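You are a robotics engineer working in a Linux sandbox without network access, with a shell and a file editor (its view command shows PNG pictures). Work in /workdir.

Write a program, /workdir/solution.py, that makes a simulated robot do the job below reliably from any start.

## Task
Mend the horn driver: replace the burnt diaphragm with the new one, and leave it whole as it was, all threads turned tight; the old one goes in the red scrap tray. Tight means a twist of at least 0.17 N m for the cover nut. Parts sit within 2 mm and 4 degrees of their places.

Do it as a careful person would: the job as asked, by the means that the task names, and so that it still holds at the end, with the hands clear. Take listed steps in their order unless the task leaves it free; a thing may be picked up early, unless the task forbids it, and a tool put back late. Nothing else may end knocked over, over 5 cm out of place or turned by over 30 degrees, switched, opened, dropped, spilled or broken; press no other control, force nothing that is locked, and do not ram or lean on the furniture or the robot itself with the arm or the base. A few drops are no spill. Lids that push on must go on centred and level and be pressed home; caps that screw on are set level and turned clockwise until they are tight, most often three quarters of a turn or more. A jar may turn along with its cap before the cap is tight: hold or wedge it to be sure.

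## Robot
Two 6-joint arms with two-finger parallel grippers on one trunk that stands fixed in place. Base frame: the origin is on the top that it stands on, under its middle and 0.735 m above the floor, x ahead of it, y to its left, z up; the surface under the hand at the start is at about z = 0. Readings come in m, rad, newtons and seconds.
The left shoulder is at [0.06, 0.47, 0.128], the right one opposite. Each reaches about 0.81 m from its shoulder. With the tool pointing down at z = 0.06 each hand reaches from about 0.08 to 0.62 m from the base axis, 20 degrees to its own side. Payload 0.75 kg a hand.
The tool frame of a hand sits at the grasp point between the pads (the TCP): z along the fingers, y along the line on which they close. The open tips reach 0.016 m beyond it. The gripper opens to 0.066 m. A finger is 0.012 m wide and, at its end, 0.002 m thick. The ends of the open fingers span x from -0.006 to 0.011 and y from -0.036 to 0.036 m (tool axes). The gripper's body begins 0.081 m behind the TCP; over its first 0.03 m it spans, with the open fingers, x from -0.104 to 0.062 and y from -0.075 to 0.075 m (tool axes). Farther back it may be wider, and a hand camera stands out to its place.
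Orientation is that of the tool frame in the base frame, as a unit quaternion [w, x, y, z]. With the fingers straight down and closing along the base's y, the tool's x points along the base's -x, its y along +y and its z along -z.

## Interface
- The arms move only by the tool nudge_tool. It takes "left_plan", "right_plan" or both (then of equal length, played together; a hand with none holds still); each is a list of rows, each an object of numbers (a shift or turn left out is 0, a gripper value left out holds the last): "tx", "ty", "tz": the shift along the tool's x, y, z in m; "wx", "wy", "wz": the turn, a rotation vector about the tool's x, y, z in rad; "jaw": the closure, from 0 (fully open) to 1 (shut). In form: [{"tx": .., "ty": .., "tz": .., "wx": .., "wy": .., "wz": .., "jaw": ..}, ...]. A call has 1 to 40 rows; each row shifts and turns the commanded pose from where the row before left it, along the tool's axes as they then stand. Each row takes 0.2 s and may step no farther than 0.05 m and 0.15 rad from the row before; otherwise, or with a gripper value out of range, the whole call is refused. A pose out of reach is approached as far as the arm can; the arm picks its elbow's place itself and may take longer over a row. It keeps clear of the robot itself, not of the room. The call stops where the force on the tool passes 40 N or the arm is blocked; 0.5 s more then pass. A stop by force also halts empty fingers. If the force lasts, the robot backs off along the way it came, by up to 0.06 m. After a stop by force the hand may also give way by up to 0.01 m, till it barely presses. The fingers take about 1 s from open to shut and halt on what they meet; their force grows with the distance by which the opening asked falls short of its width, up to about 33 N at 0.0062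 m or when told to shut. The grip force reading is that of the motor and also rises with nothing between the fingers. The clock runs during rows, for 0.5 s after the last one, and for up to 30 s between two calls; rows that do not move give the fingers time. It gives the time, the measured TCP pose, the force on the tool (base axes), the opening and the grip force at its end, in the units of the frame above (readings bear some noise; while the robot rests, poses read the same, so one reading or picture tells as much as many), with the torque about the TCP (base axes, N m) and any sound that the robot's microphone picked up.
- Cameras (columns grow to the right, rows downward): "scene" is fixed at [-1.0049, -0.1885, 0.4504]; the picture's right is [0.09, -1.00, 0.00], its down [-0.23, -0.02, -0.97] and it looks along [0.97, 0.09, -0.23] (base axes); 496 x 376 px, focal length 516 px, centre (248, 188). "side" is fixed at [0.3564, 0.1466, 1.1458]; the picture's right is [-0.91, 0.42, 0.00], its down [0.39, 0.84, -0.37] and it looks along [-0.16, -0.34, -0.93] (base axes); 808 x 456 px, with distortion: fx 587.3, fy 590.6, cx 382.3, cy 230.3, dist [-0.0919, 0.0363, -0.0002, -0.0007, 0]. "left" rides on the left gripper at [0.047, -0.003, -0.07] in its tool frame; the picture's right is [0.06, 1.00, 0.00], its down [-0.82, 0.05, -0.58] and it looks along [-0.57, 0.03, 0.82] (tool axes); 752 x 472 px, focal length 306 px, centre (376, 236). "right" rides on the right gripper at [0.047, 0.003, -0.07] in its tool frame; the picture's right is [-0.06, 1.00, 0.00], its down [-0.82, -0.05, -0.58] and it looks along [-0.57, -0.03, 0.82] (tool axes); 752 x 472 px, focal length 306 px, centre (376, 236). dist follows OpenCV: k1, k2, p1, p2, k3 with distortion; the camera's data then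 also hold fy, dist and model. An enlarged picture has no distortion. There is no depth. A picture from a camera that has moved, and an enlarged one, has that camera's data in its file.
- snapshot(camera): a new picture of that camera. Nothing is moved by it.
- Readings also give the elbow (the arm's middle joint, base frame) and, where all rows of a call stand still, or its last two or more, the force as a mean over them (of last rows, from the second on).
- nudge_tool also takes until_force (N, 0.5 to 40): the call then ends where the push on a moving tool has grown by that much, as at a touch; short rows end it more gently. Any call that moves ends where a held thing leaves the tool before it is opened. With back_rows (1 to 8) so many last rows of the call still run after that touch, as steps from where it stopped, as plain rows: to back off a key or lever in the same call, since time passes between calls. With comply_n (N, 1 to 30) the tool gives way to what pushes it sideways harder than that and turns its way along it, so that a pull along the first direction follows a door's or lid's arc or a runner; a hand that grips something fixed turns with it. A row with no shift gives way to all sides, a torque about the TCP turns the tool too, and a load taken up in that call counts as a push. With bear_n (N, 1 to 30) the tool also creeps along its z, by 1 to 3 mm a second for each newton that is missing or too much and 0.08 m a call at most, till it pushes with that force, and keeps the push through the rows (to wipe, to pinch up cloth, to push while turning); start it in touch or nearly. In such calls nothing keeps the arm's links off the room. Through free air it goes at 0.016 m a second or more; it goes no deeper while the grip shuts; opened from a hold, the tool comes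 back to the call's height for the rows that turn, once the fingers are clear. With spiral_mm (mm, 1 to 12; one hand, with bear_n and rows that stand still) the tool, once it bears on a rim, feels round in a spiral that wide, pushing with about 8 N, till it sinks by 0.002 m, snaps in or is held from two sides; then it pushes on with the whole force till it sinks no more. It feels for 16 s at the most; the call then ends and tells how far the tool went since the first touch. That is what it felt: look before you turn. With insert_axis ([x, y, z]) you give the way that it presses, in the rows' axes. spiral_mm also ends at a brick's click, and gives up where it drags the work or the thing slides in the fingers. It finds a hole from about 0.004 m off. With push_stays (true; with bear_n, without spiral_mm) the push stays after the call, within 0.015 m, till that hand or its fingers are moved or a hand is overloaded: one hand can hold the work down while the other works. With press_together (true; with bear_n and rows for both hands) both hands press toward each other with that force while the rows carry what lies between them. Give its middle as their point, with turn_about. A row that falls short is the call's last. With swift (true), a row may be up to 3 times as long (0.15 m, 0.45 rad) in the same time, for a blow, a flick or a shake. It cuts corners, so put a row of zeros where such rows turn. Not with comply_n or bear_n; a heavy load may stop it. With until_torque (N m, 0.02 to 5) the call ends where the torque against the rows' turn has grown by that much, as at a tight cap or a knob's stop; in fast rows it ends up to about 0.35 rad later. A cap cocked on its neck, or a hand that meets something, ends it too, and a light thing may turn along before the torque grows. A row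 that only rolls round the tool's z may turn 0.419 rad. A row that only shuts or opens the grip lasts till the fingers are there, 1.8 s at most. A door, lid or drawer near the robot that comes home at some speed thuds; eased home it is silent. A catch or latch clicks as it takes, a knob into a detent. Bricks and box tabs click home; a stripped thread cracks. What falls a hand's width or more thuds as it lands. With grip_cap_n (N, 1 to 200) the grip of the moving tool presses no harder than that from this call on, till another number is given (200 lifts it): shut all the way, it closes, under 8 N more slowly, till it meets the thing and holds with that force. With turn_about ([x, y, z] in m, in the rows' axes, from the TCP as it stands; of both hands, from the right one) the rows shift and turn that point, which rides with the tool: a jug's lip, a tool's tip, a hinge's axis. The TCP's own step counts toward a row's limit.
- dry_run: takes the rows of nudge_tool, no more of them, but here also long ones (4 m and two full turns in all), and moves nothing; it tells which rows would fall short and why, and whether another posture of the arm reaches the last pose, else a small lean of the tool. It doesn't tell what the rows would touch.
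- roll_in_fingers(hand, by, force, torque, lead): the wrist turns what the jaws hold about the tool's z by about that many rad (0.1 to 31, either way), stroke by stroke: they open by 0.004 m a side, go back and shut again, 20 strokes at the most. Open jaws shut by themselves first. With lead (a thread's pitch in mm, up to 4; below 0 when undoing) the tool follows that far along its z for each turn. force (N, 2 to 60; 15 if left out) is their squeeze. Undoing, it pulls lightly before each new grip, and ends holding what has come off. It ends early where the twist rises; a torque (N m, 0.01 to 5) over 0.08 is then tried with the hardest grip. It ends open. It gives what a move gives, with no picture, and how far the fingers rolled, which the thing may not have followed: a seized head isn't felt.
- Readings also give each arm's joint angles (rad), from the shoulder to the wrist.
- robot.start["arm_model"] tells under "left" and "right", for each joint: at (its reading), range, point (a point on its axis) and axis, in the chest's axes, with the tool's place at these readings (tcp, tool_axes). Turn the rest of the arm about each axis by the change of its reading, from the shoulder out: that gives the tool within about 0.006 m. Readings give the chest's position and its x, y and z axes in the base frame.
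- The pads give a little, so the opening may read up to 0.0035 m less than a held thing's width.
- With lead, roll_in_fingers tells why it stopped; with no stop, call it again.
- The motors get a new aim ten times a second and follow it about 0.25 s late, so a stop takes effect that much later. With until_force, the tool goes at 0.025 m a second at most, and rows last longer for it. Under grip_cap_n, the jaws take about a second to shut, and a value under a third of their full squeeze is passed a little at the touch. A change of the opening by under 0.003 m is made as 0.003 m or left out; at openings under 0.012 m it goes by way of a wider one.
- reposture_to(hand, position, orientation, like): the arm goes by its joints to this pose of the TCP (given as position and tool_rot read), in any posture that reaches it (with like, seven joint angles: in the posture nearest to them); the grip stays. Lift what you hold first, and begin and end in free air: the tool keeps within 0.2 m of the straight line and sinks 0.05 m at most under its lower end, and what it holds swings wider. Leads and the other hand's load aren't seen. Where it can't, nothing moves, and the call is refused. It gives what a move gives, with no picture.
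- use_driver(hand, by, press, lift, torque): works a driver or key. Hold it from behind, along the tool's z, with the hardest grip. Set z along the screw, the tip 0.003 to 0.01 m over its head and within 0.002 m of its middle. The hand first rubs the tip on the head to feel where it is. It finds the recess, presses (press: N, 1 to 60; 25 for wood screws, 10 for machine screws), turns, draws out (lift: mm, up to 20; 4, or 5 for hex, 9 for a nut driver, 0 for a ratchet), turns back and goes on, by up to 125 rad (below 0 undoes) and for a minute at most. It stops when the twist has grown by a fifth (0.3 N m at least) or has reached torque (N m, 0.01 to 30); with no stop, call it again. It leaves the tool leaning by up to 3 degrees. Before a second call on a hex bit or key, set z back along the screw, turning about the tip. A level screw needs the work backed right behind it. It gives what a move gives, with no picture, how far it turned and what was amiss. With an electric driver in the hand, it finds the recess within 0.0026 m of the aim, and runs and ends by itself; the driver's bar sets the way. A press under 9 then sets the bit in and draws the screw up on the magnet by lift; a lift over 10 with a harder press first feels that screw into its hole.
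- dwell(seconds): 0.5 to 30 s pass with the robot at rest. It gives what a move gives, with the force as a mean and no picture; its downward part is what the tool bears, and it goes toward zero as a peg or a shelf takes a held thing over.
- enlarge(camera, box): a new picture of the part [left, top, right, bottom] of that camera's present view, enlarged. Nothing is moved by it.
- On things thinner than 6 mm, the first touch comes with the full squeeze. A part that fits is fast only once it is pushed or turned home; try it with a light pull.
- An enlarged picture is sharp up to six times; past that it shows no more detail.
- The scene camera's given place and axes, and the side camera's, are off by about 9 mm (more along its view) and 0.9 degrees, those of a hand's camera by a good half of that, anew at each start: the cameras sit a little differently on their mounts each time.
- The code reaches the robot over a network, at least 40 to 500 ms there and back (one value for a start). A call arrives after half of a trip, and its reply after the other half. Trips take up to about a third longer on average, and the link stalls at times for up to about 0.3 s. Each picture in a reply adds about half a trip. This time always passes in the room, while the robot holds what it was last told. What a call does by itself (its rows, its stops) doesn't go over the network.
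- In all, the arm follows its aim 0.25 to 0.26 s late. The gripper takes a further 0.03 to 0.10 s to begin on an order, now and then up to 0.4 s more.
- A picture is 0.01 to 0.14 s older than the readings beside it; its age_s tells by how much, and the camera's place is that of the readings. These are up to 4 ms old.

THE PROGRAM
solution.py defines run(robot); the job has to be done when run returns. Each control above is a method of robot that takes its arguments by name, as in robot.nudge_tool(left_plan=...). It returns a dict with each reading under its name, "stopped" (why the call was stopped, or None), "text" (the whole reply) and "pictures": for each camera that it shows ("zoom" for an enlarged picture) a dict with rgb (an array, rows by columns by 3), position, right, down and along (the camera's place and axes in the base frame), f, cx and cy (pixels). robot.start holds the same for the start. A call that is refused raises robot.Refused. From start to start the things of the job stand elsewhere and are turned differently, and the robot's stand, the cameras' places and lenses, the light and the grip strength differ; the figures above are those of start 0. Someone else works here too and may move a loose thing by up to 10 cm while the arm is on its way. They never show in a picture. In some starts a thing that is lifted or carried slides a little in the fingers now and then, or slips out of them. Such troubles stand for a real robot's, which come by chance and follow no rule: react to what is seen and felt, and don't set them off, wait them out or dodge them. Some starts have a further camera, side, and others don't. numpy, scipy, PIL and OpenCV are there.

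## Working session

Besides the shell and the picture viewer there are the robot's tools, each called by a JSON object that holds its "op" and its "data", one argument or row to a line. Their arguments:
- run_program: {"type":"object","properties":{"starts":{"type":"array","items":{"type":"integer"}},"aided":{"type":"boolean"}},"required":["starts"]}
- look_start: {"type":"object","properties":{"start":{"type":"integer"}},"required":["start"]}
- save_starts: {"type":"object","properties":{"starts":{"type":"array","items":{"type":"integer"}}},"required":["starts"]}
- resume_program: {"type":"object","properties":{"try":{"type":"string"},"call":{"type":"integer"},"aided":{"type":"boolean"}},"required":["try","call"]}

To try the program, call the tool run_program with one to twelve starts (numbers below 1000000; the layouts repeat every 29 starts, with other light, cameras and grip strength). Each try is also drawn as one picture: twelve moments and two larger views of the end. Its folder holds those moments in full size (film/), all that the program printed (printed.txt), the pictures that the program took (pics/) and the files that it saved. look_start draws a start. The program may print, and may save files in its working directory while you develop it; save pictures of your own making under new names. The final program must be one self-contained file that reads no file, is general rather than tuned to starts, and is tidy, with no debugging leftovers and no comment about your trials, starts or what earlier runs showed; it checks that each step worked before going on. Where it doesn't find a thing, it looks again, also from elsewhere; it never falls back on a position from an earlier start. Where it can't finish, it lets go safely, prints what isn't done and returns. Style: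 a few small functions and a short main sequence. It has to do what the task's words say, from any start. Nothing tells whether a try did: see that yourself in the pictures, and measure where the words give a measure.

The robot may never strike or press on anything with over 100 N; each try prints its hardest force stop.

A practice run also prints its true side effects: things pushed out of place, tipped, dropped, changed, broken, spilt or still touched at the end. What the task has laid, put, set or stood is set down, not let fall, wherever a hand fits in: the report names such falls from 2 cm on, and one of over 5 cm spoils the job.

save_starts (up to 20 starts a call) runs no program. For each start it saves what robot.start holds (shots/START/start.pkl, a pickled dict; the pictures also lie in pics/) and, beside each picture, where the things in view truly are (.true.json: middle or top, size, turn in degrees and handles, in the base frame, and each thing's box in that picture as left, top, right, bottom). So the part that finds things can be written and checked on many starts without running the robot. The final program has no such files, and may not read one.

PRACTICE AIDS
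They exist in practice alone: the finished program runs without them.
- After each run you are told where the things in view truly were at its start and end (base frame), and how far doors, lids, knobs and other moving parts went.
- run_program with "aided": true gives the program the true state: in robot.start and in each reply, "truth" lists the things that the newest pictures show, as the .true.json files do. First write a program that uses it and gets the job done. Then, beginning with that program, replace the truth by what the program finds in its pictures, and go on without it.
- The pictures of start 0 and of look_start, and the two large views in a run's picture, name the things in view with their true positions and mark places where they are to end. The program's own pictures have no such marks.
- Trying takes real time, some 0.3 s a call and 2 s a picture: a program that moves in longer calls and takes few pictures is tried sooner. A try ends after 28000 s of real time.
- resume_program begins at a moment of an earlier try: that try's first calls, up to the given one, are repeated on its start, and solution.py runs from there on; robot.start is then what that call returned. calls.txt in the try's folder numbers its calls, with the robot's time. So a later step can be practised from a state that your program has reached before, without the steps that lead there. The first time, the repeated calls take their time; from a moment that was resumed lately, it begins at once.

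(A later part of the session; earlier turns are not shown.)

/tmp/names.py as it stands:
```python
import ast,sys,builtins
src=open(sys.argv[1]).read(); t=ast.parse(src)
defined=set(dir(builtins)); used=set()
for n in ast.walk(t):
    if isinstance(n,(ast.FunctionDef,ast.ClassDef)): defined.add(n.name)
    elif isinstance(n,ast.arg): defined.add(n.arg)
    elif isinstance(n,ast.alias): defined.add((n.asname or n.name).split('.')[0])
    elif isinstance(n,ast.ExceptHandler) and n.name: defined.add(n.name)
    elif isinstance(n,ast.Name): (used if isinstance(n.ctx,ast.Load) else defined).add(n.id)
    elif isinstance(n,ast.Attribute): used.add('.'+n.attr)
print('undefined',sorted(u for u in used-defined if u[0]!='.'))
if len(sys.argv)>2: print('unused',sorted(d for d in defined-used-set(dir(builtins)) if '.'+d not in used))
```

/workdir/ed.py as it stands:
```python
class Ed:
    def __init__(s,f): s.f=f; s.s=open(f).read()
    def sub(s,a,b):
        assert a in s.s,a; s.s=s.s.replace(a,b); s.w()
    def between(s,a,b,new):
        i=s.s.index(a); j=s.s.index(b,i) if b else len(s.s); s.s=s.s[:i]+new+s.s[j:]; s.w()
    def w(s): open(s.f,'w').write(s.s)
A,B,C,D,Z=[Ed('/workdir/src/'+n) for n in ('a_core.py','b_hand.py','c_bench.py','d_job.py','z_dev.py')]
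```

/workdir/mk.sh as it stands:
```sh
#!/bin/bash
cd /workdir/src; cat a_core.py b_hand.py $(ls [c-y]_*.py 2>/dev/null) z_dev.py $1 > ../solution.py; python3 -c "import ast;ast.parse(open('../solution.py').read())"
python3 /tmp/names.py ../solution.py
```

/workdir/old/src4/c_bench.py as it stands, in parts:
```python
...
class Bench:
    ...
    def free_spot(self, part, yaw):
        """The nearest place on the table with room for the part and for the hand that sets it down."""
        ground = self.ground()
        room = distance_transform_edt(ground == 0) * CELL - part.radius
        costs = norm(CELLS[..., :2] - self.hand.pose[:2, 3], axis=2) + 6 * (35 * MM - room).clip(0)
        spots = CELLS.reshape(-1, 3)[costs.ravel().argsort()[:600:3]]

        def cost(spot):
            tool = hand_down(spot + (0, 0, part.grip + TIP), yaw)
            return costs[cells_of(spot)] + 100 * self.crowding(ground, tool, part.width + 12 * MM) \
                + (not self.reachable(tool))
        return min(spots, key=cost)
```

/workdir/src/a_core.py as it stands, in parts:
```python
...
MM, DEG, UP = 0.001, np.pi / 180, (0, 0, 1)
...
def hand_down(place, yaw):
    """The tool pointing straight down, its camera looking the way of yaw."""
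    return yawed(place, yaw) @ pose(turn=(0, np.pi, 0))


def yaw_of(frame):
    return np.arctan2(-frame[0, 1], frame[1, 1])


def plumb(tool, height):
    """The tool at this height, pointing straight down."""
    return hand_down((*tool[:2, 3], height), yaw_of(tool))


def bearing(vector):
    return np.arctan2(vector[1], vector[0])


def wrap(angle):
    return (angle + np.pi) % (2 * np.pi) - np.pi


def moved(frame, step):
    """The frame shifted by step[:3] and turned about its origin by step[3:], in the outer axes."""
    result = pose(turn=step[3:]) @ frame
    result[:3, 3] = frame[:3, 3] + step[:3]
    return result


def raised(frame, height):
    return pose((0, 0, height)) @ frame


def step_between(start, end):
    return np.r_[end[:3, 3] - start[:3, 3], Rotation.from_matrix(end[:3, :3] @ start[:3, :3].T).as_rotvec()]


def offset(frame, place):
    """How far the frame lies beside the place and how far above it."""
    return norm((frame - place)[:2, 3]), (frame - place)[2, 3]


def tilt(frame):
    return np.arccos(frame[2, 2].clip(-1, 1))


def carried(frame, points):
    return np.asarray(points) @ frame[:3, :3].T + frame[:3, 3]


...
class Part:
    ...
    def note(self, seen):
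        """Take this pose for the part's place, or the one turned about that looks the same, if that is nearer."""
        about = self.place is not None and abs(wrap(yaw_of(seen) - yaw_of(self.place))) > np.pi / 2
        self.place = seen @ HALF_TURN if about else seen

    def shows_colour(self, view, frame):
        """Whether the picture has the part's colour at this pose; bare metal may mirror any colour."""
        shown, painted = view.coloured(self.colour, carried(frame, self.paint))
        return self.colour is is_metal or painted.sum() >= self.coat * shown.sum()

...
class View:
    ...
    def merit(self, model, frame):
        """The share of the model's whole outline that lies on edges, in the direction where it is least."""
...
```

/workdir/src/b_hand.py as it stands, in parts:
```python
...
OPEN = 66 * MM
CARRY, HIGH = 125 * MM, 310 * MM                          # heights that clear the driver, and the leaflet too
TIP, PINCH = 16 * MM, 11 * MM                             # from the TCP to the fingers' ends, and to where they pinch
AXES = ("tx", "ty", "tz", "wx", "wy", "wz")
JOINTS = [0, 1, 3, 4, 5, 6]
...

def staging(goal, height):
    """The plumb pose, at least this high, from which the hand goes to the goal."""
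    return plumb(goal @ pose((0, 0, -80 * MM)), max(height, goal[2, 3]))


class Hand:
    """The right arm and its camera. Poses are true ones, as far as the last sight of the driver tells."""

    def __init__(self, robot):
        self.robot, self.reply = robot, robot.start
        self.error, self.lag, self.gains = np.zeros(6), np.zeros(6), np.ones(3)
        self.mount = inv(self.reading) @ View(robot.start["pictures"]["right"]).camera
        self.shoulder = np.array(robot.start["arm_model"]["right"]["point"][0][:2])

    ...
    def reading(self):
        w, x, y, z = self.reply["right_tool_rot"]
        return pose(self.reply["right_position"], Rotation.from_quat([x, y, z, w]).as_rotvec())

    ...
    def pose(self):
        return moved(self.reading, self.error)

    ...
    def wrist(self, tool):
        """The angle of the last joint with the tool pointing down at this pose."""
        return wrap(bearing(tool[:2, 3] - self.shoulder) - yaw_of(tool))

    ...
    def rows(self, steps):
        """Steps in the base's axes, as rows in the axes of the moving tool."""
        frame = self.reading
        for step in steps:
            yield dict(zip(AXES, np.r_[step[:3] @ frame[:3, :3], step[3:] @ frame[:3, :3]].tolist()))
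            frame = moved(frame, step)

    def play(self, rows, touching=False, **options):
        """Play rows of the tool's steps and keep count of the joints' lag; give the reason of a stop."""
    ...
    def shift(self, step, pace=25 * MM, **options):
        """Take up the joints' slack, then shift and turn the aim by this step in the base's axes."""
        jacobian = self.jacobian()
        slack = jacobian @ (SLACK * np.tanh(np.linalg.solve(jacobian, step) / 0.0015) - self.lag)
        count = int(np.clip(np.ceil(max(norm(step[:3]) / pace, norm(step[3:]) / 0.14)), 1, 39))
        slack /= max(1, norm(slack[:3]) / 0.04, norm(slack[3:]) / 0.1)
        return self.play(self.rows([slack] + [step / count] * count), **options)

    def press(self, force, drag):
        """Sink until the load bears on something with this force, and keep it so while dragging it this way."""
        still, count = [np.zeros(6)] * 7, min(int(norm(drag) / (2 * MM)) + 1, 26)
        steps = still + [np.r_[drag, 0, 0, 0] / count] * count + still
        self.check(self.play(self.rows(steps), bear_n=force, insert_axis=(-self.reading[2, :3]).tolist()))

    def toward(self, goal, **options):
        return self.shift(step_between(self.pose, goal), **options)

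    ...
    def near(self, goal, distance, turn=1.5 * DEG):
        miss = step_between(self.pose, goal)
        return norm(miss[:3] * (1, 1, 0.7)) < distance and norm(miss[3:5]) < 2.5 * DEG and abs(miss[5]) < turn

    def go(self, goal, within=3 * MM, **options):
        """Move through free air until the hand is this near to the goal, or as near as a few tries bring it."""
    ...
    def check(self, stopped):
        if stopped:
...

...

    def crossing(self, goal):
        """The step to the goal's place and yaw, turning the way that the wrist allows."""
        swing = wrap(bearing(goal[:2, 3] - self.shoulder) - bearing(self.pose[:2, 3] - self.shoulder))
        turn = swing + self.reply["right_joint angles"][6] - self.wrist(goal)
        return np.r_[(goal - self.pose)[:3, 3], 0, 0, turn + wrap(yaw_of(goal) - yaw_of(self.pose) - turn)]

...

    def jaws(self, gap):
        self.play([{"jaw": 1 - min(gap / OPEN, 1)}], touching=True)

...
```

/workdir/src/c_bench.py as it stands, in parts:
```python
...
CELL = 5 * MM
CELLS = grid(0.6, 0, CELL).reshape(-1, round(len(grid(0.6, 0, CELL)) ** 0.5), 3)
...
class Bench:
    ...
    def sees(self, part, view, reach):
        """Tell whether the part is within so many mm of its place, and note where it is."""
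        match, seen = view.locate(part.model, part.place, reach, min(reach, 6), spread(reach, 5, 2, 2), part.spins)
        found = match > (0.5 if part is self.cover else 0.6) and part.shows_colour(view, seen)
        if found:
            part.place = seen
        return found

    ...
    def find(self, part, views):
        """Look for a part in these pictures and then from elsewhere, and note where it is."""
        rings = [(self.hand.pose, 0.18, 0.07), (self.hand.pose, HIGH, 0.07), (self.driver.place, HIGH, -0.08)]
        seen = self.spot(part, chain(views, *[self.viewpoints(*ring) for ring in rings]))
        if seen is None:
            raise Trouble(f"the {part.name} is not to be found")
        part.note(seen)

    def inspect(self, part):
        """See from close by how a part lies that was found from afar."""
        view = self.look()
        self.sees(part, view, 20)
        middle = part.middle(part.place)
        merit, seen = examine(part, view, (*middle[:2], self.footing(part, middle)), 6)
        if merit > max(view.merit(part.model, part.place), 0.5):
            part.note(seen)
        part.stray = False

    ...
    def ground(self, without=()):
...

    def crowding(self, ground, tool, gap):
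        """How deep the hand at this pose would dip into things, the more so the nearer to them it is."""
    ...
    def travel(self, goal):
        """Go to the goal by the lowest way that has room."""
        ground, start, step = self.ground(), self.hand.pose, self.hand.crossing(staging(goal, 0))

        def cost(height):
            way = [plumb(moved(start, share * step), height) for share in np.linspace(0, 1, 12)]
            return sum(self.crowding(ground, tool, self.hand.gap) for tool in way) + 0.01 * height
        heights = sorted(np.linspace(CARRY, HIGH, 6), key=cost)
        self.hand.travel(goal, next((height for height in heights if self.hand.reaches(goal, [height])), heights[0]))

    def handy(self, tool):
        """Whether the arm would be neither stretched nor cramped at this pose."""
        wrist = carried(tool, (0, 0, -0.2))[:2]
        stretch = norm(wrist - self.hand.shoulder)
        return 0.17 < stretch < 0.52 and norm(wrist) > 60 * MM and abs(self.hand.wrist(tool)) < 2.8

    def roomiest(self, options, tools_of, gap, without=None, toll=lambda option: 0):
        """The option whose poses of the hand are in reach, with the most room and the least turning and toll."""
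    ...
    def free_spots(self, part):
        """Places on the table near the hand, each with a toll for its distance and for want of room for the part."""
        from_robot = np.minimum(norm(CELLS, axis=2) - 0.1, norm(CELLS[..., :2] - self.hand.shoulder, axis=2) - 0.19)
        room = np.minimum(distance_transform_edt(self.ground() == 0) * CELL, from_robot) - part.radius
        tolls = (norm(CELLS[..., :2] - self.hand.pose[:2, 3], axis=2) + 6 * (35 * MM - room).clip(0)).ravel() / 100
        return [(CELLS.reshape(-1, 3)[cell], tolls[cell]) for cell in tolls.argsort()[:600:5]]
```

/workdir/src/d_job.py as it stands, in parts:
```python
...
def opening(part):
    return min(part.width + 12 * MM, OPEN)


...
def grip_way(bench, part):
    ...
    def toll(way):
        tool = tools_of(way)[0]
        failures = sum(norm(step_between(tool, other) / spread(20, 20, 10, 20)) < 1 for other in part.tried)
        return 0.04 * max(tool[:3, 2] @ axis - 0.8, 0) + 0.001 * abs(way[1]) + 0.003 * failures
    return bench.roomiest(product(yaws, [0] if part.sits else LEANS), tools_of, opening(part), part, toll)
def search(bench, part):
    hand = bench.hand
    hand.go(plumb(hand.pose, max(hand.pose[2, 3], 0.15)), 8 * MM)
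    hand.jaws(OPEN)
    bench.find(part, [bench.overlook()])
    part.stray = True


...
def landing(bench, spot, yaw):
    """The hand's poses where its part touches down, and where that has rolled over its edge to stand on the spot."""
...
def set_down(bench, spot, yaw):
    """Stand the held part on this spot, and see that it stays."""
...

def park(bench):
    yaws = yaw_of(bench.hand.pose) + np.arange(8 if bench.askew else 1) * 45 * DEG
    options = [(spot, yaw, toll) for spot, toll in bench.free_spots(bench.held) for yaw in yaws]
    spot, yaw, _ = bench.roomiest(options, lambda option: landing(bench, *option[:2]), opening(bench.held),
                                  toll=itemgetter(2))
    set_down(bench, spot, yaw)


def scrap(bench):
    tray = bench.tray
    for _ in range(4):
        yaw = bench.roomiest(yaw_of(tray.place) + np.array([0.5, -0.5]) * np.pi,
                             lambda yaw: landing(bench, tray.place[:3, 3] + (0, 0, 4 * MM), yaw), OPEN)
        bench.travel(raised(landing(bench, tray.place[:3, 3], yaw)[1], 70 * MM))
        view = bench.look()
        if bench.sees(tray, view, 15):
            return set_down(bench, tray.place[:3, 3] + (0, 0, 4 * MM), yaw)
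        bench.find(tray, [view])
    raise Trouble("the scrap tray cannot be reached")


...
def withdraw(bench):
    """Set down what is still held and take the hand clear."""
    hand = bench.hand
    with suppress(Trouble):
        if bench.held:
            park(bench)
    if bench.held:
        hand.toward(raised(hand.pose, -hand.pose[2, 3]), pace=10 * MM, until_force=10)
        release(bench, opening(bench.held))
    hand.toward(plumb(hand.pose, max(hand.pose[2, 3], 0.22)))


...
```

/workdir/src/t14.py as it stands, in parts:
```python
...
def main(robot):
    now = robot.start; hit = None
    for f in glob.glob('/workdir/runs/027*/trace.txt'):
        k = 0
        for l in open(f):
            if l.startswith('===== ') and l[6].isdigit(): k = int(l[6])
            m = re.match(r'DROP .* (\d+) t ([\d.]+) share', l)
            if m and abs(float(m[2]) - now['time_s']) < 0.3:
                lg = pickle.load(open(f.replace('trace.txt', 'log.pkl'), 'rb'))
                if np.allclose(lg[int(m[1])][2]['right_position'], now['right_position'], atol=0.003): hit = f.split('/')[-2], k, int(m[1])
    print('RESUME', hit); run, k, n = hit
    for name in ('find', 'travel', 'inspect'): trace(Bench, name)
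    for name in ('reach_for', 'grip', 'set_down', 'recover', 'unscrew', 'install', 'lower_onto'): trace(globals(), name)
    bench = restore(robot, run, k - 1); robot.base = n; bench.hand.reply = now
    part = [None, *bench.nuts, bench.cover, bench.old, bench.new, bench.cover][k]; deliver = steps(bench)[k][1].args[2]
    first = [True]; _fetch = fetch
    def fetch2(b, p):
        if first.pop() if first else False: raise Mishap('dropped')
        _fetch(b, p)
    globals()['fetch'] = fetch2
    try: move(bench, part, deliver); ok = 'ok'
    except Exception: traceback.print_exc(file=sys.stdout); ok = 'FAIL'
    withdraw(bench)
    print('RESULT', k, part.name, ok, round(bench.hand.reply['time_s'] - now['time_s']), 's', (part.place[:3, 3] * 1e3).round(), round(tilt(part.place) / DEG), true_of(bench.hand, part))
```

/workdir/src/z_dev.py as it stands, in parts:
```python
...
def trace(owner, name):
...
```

```bash
cd /workdir && cat > /tmp/tr2.sh <<'EOF'
#!/bin/bash
# run step head tail
awk "/^===== $2 /{f=1} /^===== ($(($2+1))|end) /{f=0} f" runs/$1/trace.txt | awk '/^DROP/{g=1} g' | grep -vE "dry_run|^  File|^    [a-z~^ ]+[^0-9]*$|sight_driver|check_grasp \w+ 10|^dropped|Traceback|CHECKPOINT" | awk '!/sighting/ || /0\.[6-9][0-9]* tilt| 1.0 tilt/' | awk '/ travel /{if(t++) next} !/ travel /{t=0} {print}' | sed -E 's/ +/ /g; s/ F \[.*gap/ gap/; s/\[[^]]*\] mm \[[^]]*\] deg at//; s/\.[0-9]+([] ])/\1/g; s/ t [0-9]+//' | cut -c1-120 > /tmp/tr.out
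head -${3:-40} /tmp/tr.out; [ -n "$4" ] && echo ... && tail -$4 /tmp/tr.out
EOF
sed -i 's/; s\/\\.\[0-9\]+(\[\] \])\/\\1\/g//' /tmp/tr2.sh; bash /tmp/tr2.sh 033_start300 2 24 4; echo; bash /tmp/tr2.sh 033_start300 3 30 4
```

```text
DROP second nut 193.6 share 0.46 [ 248.75 -178.6 120.86] toward
193 travel RAISED Mishap('dropped').6 [ 248.75 -178.6 120.86] yaw 164 lean 1 gap 0.0
193 set_down RAISED Mishap('dropped').6 [ 248.75 -178.6 120.86] yaw 164 lean 1 gap 0.0
 196 sees NUT 15 0.43  [ 252.92 -183.65 71.35]
211 travel.0 [ 317.81 -195. 182.95] yaw 164 lean 1 gap 0.066
 sighting 212 second nut 0.61 tilt 14 [387, -154, 2]
225 travel.9 [ 232.54 -106.8 179.24] yaw -76 lean 1 gap 0.066
 sighting 238 second nut 0.88 tilt 0 [387, -155, 7]
239 find second nut.2 [ 180.91 -154.06 182.15] yaw -16 lean 1 gap 0.066
239 recover second nut.2 [ 180.91 -154.06 182.15] yaw -16 lean 1 gap 0.066
246 travel.6 [ 376.71 -174.56 59.55] yaw 64 lean 25 gap 0.036
 247 sees NUT 20 0.95  [ 388.74 -151.24 -0.09]
247 inspect second nut.6 [ 376.71 -174.56 59.55] yaw 64 lean 25 gap 0.036
252 travel.5 [ 378.51 -169.96 57.45] yaw 63 lean 26 gap 0.036
 253 sees NUT 20 0.93  [ 388.79 -150.68 -0.01]
 255 sees NUT 5 0.89  [ 388.72 -151.39 -0.8 ]
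 259 sees NUT 4 0.96  [ 388.46 -151.93 -0.95]
263 reach_for second nut.6 [ 385.01 -156.46 19.45] yaw 63 lean 25 gap 0.036
264 grip second nut.8 [ 384.61 -155.56 20.05] yaw 63 lean 25 gap 0.0238
 266 check_grasp NUT 4 0.97  [ 386.05 -150.3 17.23]
the second nut sits askew in the fingers
274 travel.6 [ 368.61 -169.06 52.05] yaw 63 lean 24 gap 0.0238
 275 check_grasp NUT 4 1.0  [ 371.01 -164.24 30.91]
 278 check_grasp NUT 4 1.0  [ 375.07 -161.23 -1.16]
...
571 travel.4 [ 355.61 -166.56 49.95] yaw -87 lean 12 gap 0.0
572 set_down RAISED Mishap('the second nut slipped out').4 [ 355.61 -166.56 49.95] yaw -87 lean 12 gap 0.0
 ! 573 stopped in row 5 (right hand): the force on the tool changed by as much as was asked; the commanded pose now lies
RESULT 2 second nut FAIL 692 s [ 357. -164. 9.] 1 [([0.147, 0.036, 0.007], 0), ([0.36, -0.157, 0.007], 0)]

DROP cover 589.7 share 0.6 [ 217.63 -152.17 88.65] toward
 ! 595 stopped in row 7 (right hand): the held thing left the tool; the commanded pose is now the measured one [-0.4, -3
595 travel RAISED Mishap('the part slipped out').4 [ 89.33 -179.67 126.25] yaw -45 lean 0 gap 0.0
595 set_down RAISED Mishap('the part slipped out').4 [ 89.33 -179.67 126.25] yaw -45 lean 0 gap 0.0
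595 recover RAISED Mishap('the part slipped out').4 [ 89.33 -179.67 126.25] yaw -45 lean 0 gap 0.0
the part slipped out
 598 sees COVER 15 0.25  [ 202.03 -155.5 64.23]
613 travel.5 [ 39.43 -126.69 179.25] yaw -45 lean 1 gap 0.0655
 sighting 626 cover 0.65 tilt 178 [32, -297, 8]
638 travel.8 [ 69.04 -243.15 179.55] yaw 75 lean 0 gap 0.0655
 sighting 652 cover 0.69 tilt 180 [29, -298, 9]
654 find cover.1 [ 136.96 -228.09 181.23] yaw 135 lean 1 gap 0.0655
654 recover cover.1 [ 136.96 -228.09 181.23] yaw 135 lean 1 gap 0.0655
660 travel.4 [ 6.96 -278.19 56.53] yaw 138 lean 37 gap 0.0655
 661 sees COVER 20 0.78  [ 33.46 -301.2 27.06]
661 inspect cover.4 [ 6.96 -278.19 56.53] yaw 138 lean 37 gap 0.0655
669 travel.8 [ 6.56 -274.99 53.73] yaw -44 lean 46 gap 0.0655
 670 sees COVER 20 0.77  [ 33.94 -301.55 27.81]
 672 sees COVER 5 0.71  [ 33.82 -301.03 27.74]
 676 sees COVER 4 0.63  [ 33.75 -301.09 26.7 ]
676 reach_for cover.3 [ 28.16 -295.89 27.83] yaw -42 lean 47 gap 0.0655
677 grip cover.7 [ 28.16 -295.59 28.53] yaw -42 lean 47 gap 0.057
 679 check_grasp COVER 4 0.65  [ 33.83 -300.72 46.54]
the cover sits askew in the fingers
687 travel.9 [ -62.84 -152.49 89.13] yaw -43 lean 37 gap 0.057
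 688 check_grasp COVER 4 0.62  [ -63.18 -152.41 81.47]
 691 check_grasp COVER 4 0.07  [ -15.36 -190.92 48.81]
 694 sees COVER 10 0.09  [ -23.61 -181.57 51.29]
694 set_down RAISED Mishap('the cover did not stay as it was put').0 [ 11.36 -225.39 76.73] yaw -43 lean 36 gap 0.066
694 recover RAISED Mishap('the cover did not stay as it was put').0 [ 11.36 -225.39 76.73] yaw -43 lean 36 gap 0.066
...
the cover did not stay as it was put
 try: todo[k][1](); ok = 'ok'
<run_path>.Trouble: every try with the cover went wrong
RESULT 3 cover FAIL 683 s [ -28. -201. 62.] 103 [([-0.092, -0.189, 0.013], 180)]
```

```bash
cd /workdir && bash /tmp/tr2.sh 033_start300 3 300 | sed -n '31,62p'; echo; bash /tmp/tr2.sh 033_start300 2 300 | grep -E "grip|^the|set_down" | head -30 | cut -c1-110
```

```text
the cover did not stay as it was put
 696 sees COVER 15 0.07  [ -24. -181.56 50.99]
712 travel.7 [ -39.59 -173.63 177.64] yaw -42 lean 0 gap 0.066
 sighting 713 cover 0.64 tilt 179 [-57, -152, 14]
724 travel.3 [ -54.79 -239.33 180.54] yaw 18 lean 2 gap 0.066
 sighting 725 cover 0.77 tilt 180 [-58, -146, 12]
727 find cover.3 [ -55.04 -239.76 176.74] yaw 18 lean 2 gap 0.066
727 recover cover.3 [ -55.04 -239.76 176.74] yaw 18 lean 2 gap 0.066
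734 travel.0 [ -36.74 -168.16 56.44] yaw -47 lean 37 gap 0.066
 735 sees COVER 20 0.78  [ -59.98 -142.45 25.73]
735 inspect cover.0 [ -36.74 -168.16 56.44] yaw -47 lean 37 gap 0.066
744 travel.7 [ -35.14 -168.76 52.74] yaw 133 lean 46 gap 0.066
 745 sees COVER 20 0.72  [ -60.11 -139.21 28.41]
 748 sees COVER 5 0.76  [ -59.69 -139.46 27.64]
 751 sees COVER 4 0.65  [ -59.14 -139.36 28.06]
753 reach_for cover.2 [ -53.84 -144.46 27.24] yaw 133 lean 46 gap 0.066
754 grip cover.8 [ -53.74 -144.46 26.84] yaw 133 lean 46 gap 0.057
 756 check_grasp COVER 4 0.66  [ -58.94 -139.43 46.42]
the cover sits askew in the fingers
 ! 761 stopped in row 7 (right hand): the held thing left the tool; the commanded pose is now the measured one [0.3, 0.3
761 travel RAISED Mishap('the part slipped out').2 [ -52.94 -144.76 168.94] yaw 133 lean 24 gap 0.0
761 set_down RAISED Mishap('the part slipped out').2 [ -52.94 -144.76 168.94] yaw 133 lean 24 gap 0.0
761 recover RAISED Mishap('the part slipped out').2 [ -52.94 -144.76 168.94] yaw 133 lean 24 gap 0.0
the part slipped out
 764 sees COVER 15 0.49  [ -78.31 -152.58 25.47]
 sighting 767 cover 0.78 tilt 179 [-80, -156, 11]
768 find cover.3 [ -52.64 -144.46 166.84] yaw 132 lean 0 gap 0.0658
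768 recover cover.3 [ -52.64 -144.46 166.84] yaw 132 lean 0 gap 0.0658
777 travel.7 [ -59.24 -178.46 56.34] yaw -46 lean 38 gap 0.0658
 778 sees COVER 20 0.77  [ -81.59 -152.24 26.13]
778 inspect cover.7 [ -59.24 -178.46 56.34] yaw -46 lean 38 gap 0.0658
787 travel.3 [ -55.84 -178.66 52.84] yaw 133 lean 46 gap 0.0658

193 set_down RAISED Mishap('dropped').6 [ 248.75 -178.6 120.86] yaw 164 lean 1 gap 0.0
264 grip second nut.8 [ 384.61 -155.56 20.05] yaw 63 lean 25 gap 0.0238
the second nut sits askew in the fingers
281 set_down.2 [ 359.21 -184.46 36.85] yaw 63 lean 23 gap 0.0357
294 grip second nut.5 [ 373.01 -164.36 20.35] yaw 63 lean 25 gap 0.0238
the second nut sits askew in the fingers
309 set_down.1 [ 356.91 -182.06 35.15] yaw 64 lean 23 gap 0.0357
327 grip second nut.7 [ 371.71 -164.26 20.15] yaw 63 lean 25 gap 0.0238
the second nut sits askew in the fingers
341 set_down.3 [ 358.21 -181.66 37.55] yaw 63 lean 23 gap 0.0357
355 grip second nut.9 [ 373.01 -163.46 20.35] yaw 63 lean 25 gap 0.0238
the second nut sits askew in the fingers
369 set_down.9 [ 360.51 -183.66 37.05] yaw 63 lean 23 gap 0.0357
385 grip second nut.3 [ 373.61 -164.66 20.55] yaw 61 lean 25 gap 0.0238
the second nut sits askew in the fingers
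400 set_down.5 [ 358.61 -182.36 37.75] yaw 61 lean 23 gap 0.0357
416 grip second nut.4 [ 371.51 -164.06 20.05] yaw 63 lean 25 gap 0.0238
the second nut sits askew in the fingers
430 set_down.5 [ 358.31 -182.76 38.45] yaw 63 lean 23 gap 0.0357
444 grip second nut.5 [ 372.51 -165.16 20.45] yaw 63 lean 25 gap 0.0238
the second nut sits askew in the fingers
458 set_down.1 [ 357.91 -184.16 37.85] yaw 63 lean 23 gap 0.0357
470 grip second nut.1 [ 372.31 -163.96 20.35] yaw 63 lean 25 gap 0.0238
the second nut sits askew in the fingers
484 set_down.9 [ 358.11 -181.96 37.25] yaw 63 lean 23 gap 0.0357
500 grip second nut.9 [ 371.51 -163.06 19.65] yaw 64 lean 24 gap 0.0238
the second nut sits askew in the fingers
514 set_down.7 [ 359.01 -183.46 36.25] yaw 64 lean 22 gap 0.0357
530 grip second nut.8 [ 373.91 -164.86 19.65] yaw 62 lean 24 gap 0.0238
the second nut sits askew in the fingers
```

```bash
cd /workdir && bash /tmp/tr2.sh 033_start303 8 44 3; echo; bash /tmp/tr2.sh 033_start306 1 26 3
```

```text
DROP second nut 1031.4 share 0.77 [ 249.4 -176.54 117.26] go
1031 travel RAISED Mishap('dropped').4 [ 249.4 -176.54 117.26] yaw 165 lean 0 gap 0.0
1031 lower_onto RAISED Mishap('dropped').4 [ 249.4 -176.54 117.26] yaw 165 lean 0 gap 0.0
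 1034 sees NUT 15 0.31  [ 217.94 -305.6 10.29]
 sighting 1037 second nut 0.83 tilt 179 [210, -324, 6]
1038 find second nut.0 [ 250.06 -175.57 150.1 ] yaw 165 lean 0 gap 0.066
1038 recover second nut.0 [ 250.06 -175.57 150.1 ] yaw 165 lean 0 gap 0.066
1044 travel.6 [ 187.46 -300.77 48. ] yaw 138 lean 36 gap 0.036
 1045 sees NUT 20 0.8  [ 210.21 -323.08 14.19]
1045 inspect second nut.6 [ 187.46 -300.77 48. ] yaw 138 lean 36 gap 0.036
1052 travel.8 [ 209.96 -321.77 55.9 ] yaw 109 lean 0 gap 0.036
 1053 sees NUT 20 0.57  [ 211.95 -322.13 -3.62]
 sighting 1056 second nut 0.72 tilt 175 [210, -322, 3]
1068 travel.8 [ 233.17 -386.15 183.41] yaw 109 lean 2 gap 0.066
 sighting 1069 second nut 0.94 tilt 179 [212, -321, 5]
1070 find second nut.8 [ 233.1 -385.83 182.45] yaw 108 lean 1 gap 0.066
1078 travel.7 [ 187.5 -300.43 48.55] yaw 140 lean 37 gap 0.036
 1079 sees NUT 20 0.79  [ 210.05 -324.21 11.19]
1079 inspect second nut.7 [ 187.5 -300.43 48.55] yaw 140 lean 37 gap 0.036
1084 travel.4 [ 194.5 -309.83 49.75] yaw 138 lean 25 gap 0.036
 1085 sees NUT 20 0.82  [ 211.77 -325.94 -5.54]
 1087 sees NUT 5 0.86  [ 211.4 -324.86 -5.75]
 1089 sees NUT 4 0.84  [ 211.51 -323.86 -6.16]
1090 reach_for second nut.2 [ 207.3 -320.43 13.25] yaw 138 lean 25 gap 0.0366
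1091 grip second nut.5 [ 206.8 -322.63 13.15] yaw 138 lean 25 gap 0.0224
 1093 check_grasp NUT 4 0.79  [ 211.88 -324.69 14.38]
the second nut sits askew in the fingers
1101 travel.0 [ 221.2 -300.53 48.25] yaw -177 lean 22 gap 0.0224
 1102 check_grasp NUT 4 0.76  [ 224.77 -300.83 28.75]
 ! 1104 stopped in row 7 (right hand): the force on the tool passed its limit at 41 N (the readings are from after the s
1104 set_down RAISED Mishap('the hand met something').3 [ 223.2 -298.33 12.85] yaw -177 lean 23 gap 0.0222
1104 recover RAISED Mishap('the hand met something').3 [ 223.2 -298.33 12.85] yaw -177 lean 23 gap 0.0222
the hand met something
1109 travel.7 [ 220.5 -296.43 51.05] yaw -177 lean 22 gap 0.0222
 1110 check_grasp NUT 4 0.76  [ 223.88 -296.31 31.32]
 ! 1112 stopped in row 7 (right hand): the force on the tool passed its limit at 41 N (the readings are from after the s
1112 set_down RAISED Mishap('the hand met something').0 [ 220.9 -296.03 12.95] yaw -177 lean 22 gap 0.0222
1112 recover RAISED Mishap('the hand met something').0 [ 220.9 -296.03 12.95] yaw -177 lean 22 gap 0.0222
the hand met something
1117 travel.7 [ 217. -296.13 51.45] yaw -177 lean 22 gap 0.0222
 1118 check_grasp NUT 4 0.75  [ 220.39 -296.03 31.63]
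 ! 1120 stopped in row 7 (right hand): the force on the tool passed its limit at 44 N (the readings are from after the s
1120 set_down RAISED Mishap('the hand met something').0 [ 215.6 -295.23 12.95] yaw -177 lean 22 gap 0.0222
1120 recover RAISED Mishap('the hand met something').0 [ 215.6 -295.23 12.95] yaw -177 lean 22 gap 0.0222
...
1183 set_down RAISED Mishap('the hand met something').3 [ 211.7 -289.73 13.15] yaw -180 lean 22 gap 0.0222
 ! 1184 stopped in row 3 (right hand): the force on the tool changed by as much as was asked; the commanded pose now lie
RESULT 8 second nut FAIL 270 s [ 214. -292. -7.] 1 [([0.185, -0.114, 0.072], 0), ([0.212, -0.289, 0.007], 180)]

DROP first nut 85.4 share 0.61 [ 68.51 -102.6 131.7 ] travel
85 travel RAISED Mishap('dropped').4 [ 68.51 -102.6 131.7 ] yaw -15 lean 1 gap 0.0
85 set_down RAISED Mishap('dropped').4 [ 68.51 -102.6 131.7 ] yaw -15 lean 1 gap 0.0
 88 sees NUT 15 0.36  [108.42 -46.44 66.18]
 sighting 91 first nut 0.84 tilt 0 [45, -47, 4]
92 find first nut.8 [ 67.19 -102.85 153.11] yaw -15 lean 1 gap 0.066
92 recover first nut.8 [ 67.19 -102.85 153.11] yaw -15 lean 1 gap 0.066
 ! 120 stopped in row 1 (right hand): the force on the tool passed its limit at 40 N (the readings are from after the st
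120 travel RAISED Mishap('the hand met something').7 [ 52.19 -74.65 57.61] yaw 117 lean 48 gap 0.036
120 reach_for RAISED Mishap('the hand met something').7 [ 52.19 -74.65 57.61] yaw 117 lean 48 gap 0.036
the hand met something
 122 sees NUT 15 0.86  [ 29.74 -50.76 -1.26]
122 recover first nut.6 [ 52.29 -74.65 57.61] yaw 117 lean 48 gap 0.036
135 travel.6 [ 44.89 -84.05 47.71] yaw 113 lean 46 gap 0.036
 136 sees NUT 20 0.74  [ 30.32 -49.86 -1.61]
136 inspect first nut.6 [ 44.89 -84.05 47.71] yaw 113 lean 46 gap 0.036
154 travel.0 [ 40.99 -83.05 45.81] yaw 120 lean 46 gap 0.0342
 155 sees NUT 20 0.72  [ 30.37 -50.71 -2.56]
 ! 156 stopped in row 4 (right hand): the force on the tool passed its limit at 40 N (the readings are from after the st
156 reach_for RAISED Mishap('the hand met something').0 [ 39.29 -80.75 46.71] yaw 119 lean 47 gap 0.0357
the hand met something
 158 sees NUT 15 0.8  [ 30.39 -50.82 -2.69]
158 recover first nut.9 [ 38.99 -81.25 46.41] yaw 119 lean 46 gap 0.0363
178 travel.3 [ 41.59 -82.15 47.41] yaw 118 lean 47 gap 0.0345
 179 sees NUT 20 0.82  [ 30.02 -50.5 -2.06]
 ! 180 stopped in row 4 (right hand): the force on the tool passed its limit at 41 N (the readings are from after the st
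...
 try: todo[k][1](); ok = 'ok'
<run_path>.Trouble: every try with the first nut went wrong
RESULT 1 first nut FAIL 359 s [ 30. -50. -2.] 4 [([0.038, -0.047, 0.007], 0), ([0.176, -0.105, 0.072], 0)]
```

```bash
cd /workdir && bash /tmp/tr2.sh 033_start302 2 12 4; echo; bash /tmp/tr2.sh 033_start302 7 22 5; echo; for a in "304 7" "308 1" "311 1" "305 5"; do set -- $a; bash /tmp/tr2.sh 033_start$1 $2 500 | grep -E "DROP|find|sighting|RESULT|Trouble" | tail -5; echo; done
```

```text
DROP second nut 305.2 share 0.6 [ 172.2 -215.81 87.94] go
305 travel RAISED Mishap('dropped').2 [ 172.2 -215.81 87.94] yaw 163 lean 1 gap 0.0
305 set_down RAISED Mishap('dropped').2 [ 172.2 -215.81 87.94] yaw 163 lean 1 gap 0.0
 308 sees NUT 15 0.39  [ 195.63 -106.3 66.13]
 sighting 311 second nut 1.0 tilt 12 [172, -215, 4]
312 find second nut.2 [ 174.29 -213.75 150.75] yaw 163 lean 1 gap 0.0659
312 recover second nut.2 [ 174.29 -213.75 150.75] yaw 163 lean 1 gap 0.0659
317 travel.2 [ 172.99 -213.55 55.85] yaw 163 lean 0 gap 0.0359
 318 sees NUT 20 0.7  [ 170. -214.24 -3.88]
318 inspect second nut.2 [ 172.99 -213.55 55.85] yaw 163 lean 0 gap 0.0359
322 travel.3 [ 172.99 -213.95 55.35] yaw 163 lean 0 gap 0.0359
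 323 sees NUT 20 0.67  [ 170.07 -214.15 -3.86]
...
 try: todo[k][1](); ok = 'ok'
 (unscrew if on_stud else take)(bench, part)
<run_path>.Trouble: the second nut cannot be reached
RESULT 2 second nut FAIL 263 s [ 174. -219. -1.] 12 [([0.017, -0.228, 0.007], 0), ([0.169, -0.209, 0.007], 0)]

DROP first nut 734.9 share 0.87 [118.62 -49.21 91.72] go
734 lower_onto RAISED Mishap('dropped').9 [118.62 -49.21 91.72] yaw -15 lean 2 gap 0.0
 737 sees NUT 15 0.0  [ 30.15 -221.65 -3.85]
753 travel.5 [ 69.31 -100.02 183.13] yaw 46 lean 1 gap 0.0659
 sighting 754 first nut 0.69 tilt 179 [107, -30, 14]
765 travel.2 [ 137.02 -116.52 180.19] yaw 105 lean 1 gap 0.0659
780 find first nut.6 [187.6 -67.58 179.88] yaw 166 lean 0 gap 0.0659
780 recover first nut.6 [187.6 -67.58 179.88] yaw 166 lean 0 gap 0.0659
788 travel.2 [106.5 -28.08 66.78] yaw -53 lean 1 gap 0.0359
 789 sees NUT 20 0.57  [109.06 -28.93 21.1 ]
789 inspect first nut.2 [106.5 -28.08 66.78] yaw -53 lean 1 gap 0.0359
795 travel.6 [108.8 -29.58 68.48] yaw -50 lean 1 gap 0.0359
 796 sees NUT 20 0.62  [108.16 -28.15 23.75]
 798 sees NUT 5 0.59  [108. -27.93 23.74]
815 travel.6 [ 84.49 -92.7 179.23] yaw 70 lean 0 gap 0.0659
867 find first nut.0 [178.62 -14.35 180.62] yaw -170 lean 0 gap 0.0659
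873 travel.4 [151.22 -1.25 68.02] yaw -134 lean 12 gap 0.0359
 874 sees NUT 20 0.22  [156.22 1.25 14.45]
874 inspect first nut.4 [151.22 -1.25 68.02] yaw -134 lean 12 gap 0.0359
883 travel.2 [132.92 4.85 74.72] yaw -45 lean 12 gap 0.0359
 884 sees NUT 20 0.31  [145.07 -8.56 26.79]
901 travel.9 [115.33 -62.84 181.63] yaw 75 lean 0 gap 0.0659
...
1150 reach_for RAISED Trouble('the first nut cannot be reached').4 [104.84 -44.7 179.11] yaw -135 lean 0 gap 0.0659
 try: todo[k][1](); ok = 'ok'
 (unscrew if on_stud else take)(bench, part)
<run_path>.Trouble: the first nut cannot be reached
RESULT 7 first nut FAIL 794 s [151. -89. 112.] 18 [([0.101, -0.022, 0.013], 177), ([0.169, -0.209, 0.007], 0)]

 sighting 975 first nut 0.82 tilt 11 [107, 94, 5]
977 find first nut.1 [112.62 -40.6 150.71] yaw -15 lean 0 gap 0.0659
2413 reach_for RAISED Trouble('the hand does not reach there').6 [ 37.62 113.8 25.01] yaw 122 lean 24 gap 0.0358
<run_path>.Trouble: the hand does not reach there
RESULT 7 first nut FAIL 498 s [ 24. 143. 0.] 0 [([0.024, 0.143, 0.007], 0), ([0.431, -0.179, 0.007], 0)]

 sighting 332 first nut 0.83 tilt 90 [198, 111, 15]
334 find first nut.3 [191.07 84.37 148.09] yaw 45 lean 2 gap 0.0659
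2286 recover RAISED Trouble('the hand does not reach there').0 [199.97 97.97 29.99] yaw 47 lean 45 gap 0.0226
<run_path>.Trouble: the hand does not reach there
RESULT 1 first nut FAIL 990 s [201. 101. 10.] 91 [([0.203, 0.112, 0.012], 90), ([0.247, -0.176, 0.072], 0)]

 sighting 237 first nut 0.97 tilt 2 [158, 135, 7]
238 find first nut.9 [117.62 97.35 142.83] yaw 43 lean 4 gap 0.066
407 reach_for RAISED Trouble('the hand does not reach there').4 [117.72 97.45 142.83] yaw 43 lean 4 gap 0.036
<run_path>.Trouble: the hand does not reach there
RESULT 1 first nut FAIL 497 s [158. 135. 1.] 2 [([0.147, 0.149, 0.007], 0), ([0.247, -0.176, 0.072], 0)]

 sighting 391 new diaphragm 0.68 tilt 172 [67, -67, 20]
392 find new diaphragm.6 [ 245.41 -167.04 178.25] yaw 152 lean 2 gap 0.0655
2341 recover RAISED Trouble('the hand does not reach there').9 [ 53.21 -68.54 42.95] yaw 105 lean 46 gap 0.0481
<run_path>.Trouble: the hand does not reach there
RESULT 5 new diaphragm FAIL 824 s [ 50. -60. 23.] 179 [([0.056, -0.059, 0.011], 180)]
```

```bash
cd /workdir && mkdir -p old/src6 && cp src/*.py old/src6/ && cat > /tmp/e4.py <<'EOF'
from ed import *
B.between('''def staging(goal, height):''','''class Hand:''','''def overhead(tool, height):
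    """The way up from this pose to at least this height, where a leaning hand then swings to hang under its wrist."""
    above = raised(tool, max(height - tool[2, 3], 0))
    if tilt(tool) > 172 * DEG:
        return [plumb(above, above[2, 3])]
    return [above, plumb(above @ pose(WRIST), above[2, 3])]


def legs(stops):
    return [step_between(start, end) for start, end in zip(stops, stops[1:])]


''')
B.sub('''AXES = (''','''WRIST = (0, 0, -0.2)                                      # where the wrist's axes meet, in the tool frame
AXES = (''')
B.between('''    def crossing(self, goal):''','''    def jaws(self, gap):''','''    def lift(self, height):
        for stop in overhead(self.pose, height):
            if not self.near(stop, 5 * MM):
                self.check(self.toward(stop))

    def crossing(self, start, end):
        """The step from the start's place and yaw to the end's, turning the way that the wrist allows."""
        swing = wrap(bearing(end[:2, 3] - self.shoulder) - bearing(start[:2, 3] - self.shoulder))
        turn = swing + self.reply["right_joint angles"][6] - self.wrist(end)
        return np.r_[(end - start)[:3, 3], 0, 0, turn + wrap(yaw_of(end) - yaw_of(start) - turn)]

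    def route(self, goal, height):
        """The stops on the way up from here and on the way down to the goal, for a crossing at this height."""
        return overhead(self.pose, max(height, goal[2, 3])), overhead(goal, height)[::-1]

    def reaches(self, goal, heights=(CARRY, HIGH)):
        """Whether the arm can travel to the goal at one of these heights."""
        for height in heights:
            up, down = self.route(goal, height)
            steps = [*legs([self.pose, *up]), self.crossing(up[-1], down[0]), *legs([*down, goal])]
            if "every row is in reach" in self.robot.dry_run(right_plan=list(self.rows(steps)))["text"]:
                return True
        return False

    def travel(self, goal, height):
        """Rise to this height, cross with the hand plumb to above the goal and sink to it."""
        if offset(self.pose, goal)[0] > 20 * MM or abs(self.crossing(self.pose, goal)[5]) > 20 * DEG:
            down = self.route(goal, height)[1]
            self.lift(down[0][2, 3])
            self.check(self.shift(self.crossing(self.pose, down[0])))
            for stop in down:
                self.go(stop, 8 * MM)
        self.go(goal, pace=15 * MM)

''')
B.sub('''        self.check(self.play(self.rows(steps), bear_n=force, insert_axis=(-self.reading[2, :3]).tolist()))
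''','''        self.play(self.rows(steps), bear_n=force, insert_axis=(-self.reading[2, :3]).tolist())
''')
C.between('''        ground, start, step = self.ground()''','''        heights = sorted(''','''        ground = self.ground()

        def cost(height):
            up, down = self.hand.route(goal, height)
            step = self.hand.crossing(up[-1], down[0])
            way = [*up[:-1], *[moved(up[-1], share * step) for share in np.linspace(0, 1, 12)], *down[1:]]
            return sum(self.crowding(ground, tool, self.hand.gap) for tool in way) + 0.01 * height
''')
C.sub('''carried(tool, (0, 0, -0.2))[:2]''','''carried(tool, WRIST)[:2]''')
C.sub('''        from_robot = np.minimum(norm(CELLS, axis=2) - 0.1, norm(CELLS[..., :2] - self.hand.shoulder, axis=2) - 0.19)
        room = np.minimum(distance_transform_edt(self.ground() == 0) * CELL, from_robot) - part.radius
''','''        stretch = norm(CELLS[..., :2] - self.hand.shoulder, axis=2)
        room = np.min([distance_transform_edt(self.ground() == 0) * CELL, norm(CELLS, axis=2) - 0.1,
                       stretch - 0.19, 0.56 - stretch], 0) - part.radius
''')
C.sub('''        part.note(seen)

    def inspect''','''        part.note(levelled(seen) if abs(seen[2, 2]) > 0.94 else seen)     # from afar, a slight tilt does not show truly

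    def inspect''')
C.sub('''max(view.merit(part.model, part.place), 0.5)''','''max(view.merit(part.model, part.place) + 0.15, 0.5)''')
C.sub('''        found = match > (0.5 if part is self.cover else 0.6) and part.shows_colour(view, seen)
''','''        faint = part is self.cover or tilt(seen) > 45 * DEG
        found = match > (0.5 if faint else 0.6) and part.shows_colour(view, seen)
''')
A.sub('''def carried(frame, points):''','''def levelled(frame):
    """The frame with its small tilt from straight up or down taken out."""
    return moved(frame, np.r_[0, 0, 0, np.cross(frame[:3, 2], UP) / frame[2, 2]])


def carried(frame, points):''')
D.sub('''    hand = bench.hand
    hand.go(plumb(hand.pose, max(hand.pose[2, 3], 0.15)), 8 * MM)
    hand.jaws(OPEN)
''','''    bench.hand.lift(0.15)
    bench.hand.jaws(OPEN)
''')
D.sub('''    hand.toward(plumb(hand.pose, max(hand.pose[2, 3], 0.22)))
''','''    with suppress(Trouble):
        hand.lift(0.22)
''')
D.sub('''0.001 * abs(way[1])''','''0.004 * abs(way[1])''')
D.between('''def park(bench):''','''def scrap(bench):''','''def park(bench):
    """Stand the held part nearby, where a plumb hand has room to take it again."""
    part, yaws = bench.held, yaw_of(bench.hand.pose) + np.arange(8 if bench.askew else 1) * 45 * DEG

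    def tools_of(option):
        spot, yaw, _ = option
        return [*landing(bench, spot, yaw), hand_down(spot + (0, 0, part.waist + PINCH), yaw)]
    options = [(spot, yaw, toll) for spot, toll in bench.free_spots(part) for yaw in yaws]
    set_down(bench, *bench.roomiest(options, tools_of, opening(part), toll=itemgetter(2))[:2])


''')
EOF
PYTHONPATH=. python3 /tmp/e4.py; sed -i "s#runs/027\*/trace.txt#runs/03[3]*/trace.txt#; s#bench.new, bench.cover\]\[k\]#bench.new, bench.cover, *bench.nuts][k]#" src/t14.py; ./mk.sh t14.py; awk 'length>120{print FILENAME": "FNR": "length}' src/[a-d]_*.py
```

```text
undefined []
```

{"op": "resume_program", "data": {
  "try": "033_start308",
  "call": 82,
  "aided": true
}}

```text
start 308: the program ran to its end; ended at 683 s after 315 calls; force stops 1, the hardest at 47 N; side effects: none; picture: runs/034_start308/film.png
truly, at the start (base frame, m): new diaphragm middle [0.109, -0.026, 0.011], turned 1.0 degrees; back cover middle [0.216, -0.145, 0.073], turned -45.0 degrees; cover nut middle [0.185, -0.114, 0.072], turned -45.0 degrees; cover nut middle [0.247, -0.176, 0.072], turned -45.0 degrees; red scrap tray top [0.364, -0.308, 0.004], turned -45.0 degrees; red scrap tray middle [0.364, -0.308, 0.015], turned -45.0 degrees
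truly, at the end (base frame, m): new diaphragm middle [0.122, -0.045, 0.011], turned -4.0 degrees; back cover middle [0.216, -0.145, 0.073], turned -45.0 degrees; cover nut middle [0.122, 0.03, 0.007], turned 43.0 degrees; cover nut middle [0.247, -0.176, 0.072], turned -45.0 degrees; red scrap tray top [0.364, -0.308, 0.004], turned -45.0 degrees; leaflet middle [0.458, -0.007, 0.133], turned -43.0 degrees; red scrap tray middle [0.364, -0.308, 0.015], turned -45.0 degrees
RESULT 1 first nut FAIL 474 s [131.  45.  13.] 66 [([0.122, 0.03, 0.007], 0), ([0.247, -0.176, 0.072], 0)]
```

{"op": "resume_program", "data": {
  "try": "033_start311",
  "call": 88,
  "aided": true
}}

```text
start 311: the program ran to its end; ended at 492 s after 139 calls; force stops 0; side effects: none; picture: runs/035_start311/film.png
truly, at the start (base frame, m): new diaphragm middle [0.118, -0.049, 0.011], turned -25.0 degrees; back cover middle [0.216, -0.145, 0.073], turned -45.0 degrees; cover nut middle [0.185, -0.114, 0.072], turned -45.0 degrees; cover nut middle [0.247, -0.176, 0.072], turned -45.0 degrees; red scrap tray top [0.364, -0.308, 0.004], turned -45.0 degrees; red scrap tray middle [0.364, -0.308, 0.015], turned -45.0 degrees; leaflet middle [0.393, -0.018, 0.133], turned -30.0 degrees
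truly, at the end (base frame, m): new diaphragm middle [0.118, -0.049, 0.011], turned -25.0 degrees; back cover middle [0.216, -0.145, 0.073], turned -45.0 degrees; cover nut middle [0.066, -0.128, 0.007], turned -68.0 degrees; cover nut middle [0.247, -0.176, 0.072], turned -45.0 degrees; red scrap tray top [0.364, -0.308, 0.004], turned -45.0 degrees; leaflet middle [0.393, -0.018, 0.133], turned -30.0 degrees; red scrap tray middle [0.364, -0.308, 0.015], turned -45.0 degrees
RESULT 1 first nut ok 259 s [  60. -135.    3.] 0 [([0.066, -0.128, 0.007], 0), ([0.247, -0.176, 0.072], 0)]
```

{"op": "resume_program", "data": {
  "try": "033_start305",
  "call": 364,
  "aided": true
}}

```text
start 305: the program ran to its end; ended at 1036 s after 262 calls; force stops 0; side effects: none; picture: runs/036_start305/film.png
truly, at the start (base frame, m): new diaphragm middle [0.069, -0.112, 0.011], turned 42.0 degrees; back cover middle [0.216, -0.145, 0.073], turned -45.0 degrees; cover nut middle [0.185, -0.114, 0.072], turned -45.0 degrees; cover nut middle [0.247, -0.176, 0.072], turned -45.0 degrees; red scrap tray top [0.364, -0.308, 0.004], turned -45.0 degrees; red scrap tray middle [0.364, -0.308, 0.015], turned -45.0 degrees; leaflet middle [0.369, -0.014, 0.133], turned -40.0 degrees
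truly, at the end (base frame, m): new diaphragm middle [0.215, -0.146, 0.064], turned -168.0 degrees; back cover middle [-0.021, -0.193, 0.013], turned -45.0 degrees; cover nut middle [0.079, -0.191, 0.007], turned -120.0 degrees; cover nut middle [0.231, -0.281, 0.007], turned 55.0 degrees; burnt diaphragm middle [0.364, -0.307, 0.015], turned -135.0 degrees; red scrap tray top [0.364, -0.308, 0.004], turned -45.0 degrees; leaflet middle [0.369, -0.014, 0.133], turned -40.0 degrees; red scrap tray middle [0.364, -0.308, 0.015], turned -45.0 degrees
RESULT 5 new diaphragm ok 335 s [ 215. -144.   53.] 0 [([0.215, -0.146, 0.064], 0)]
```

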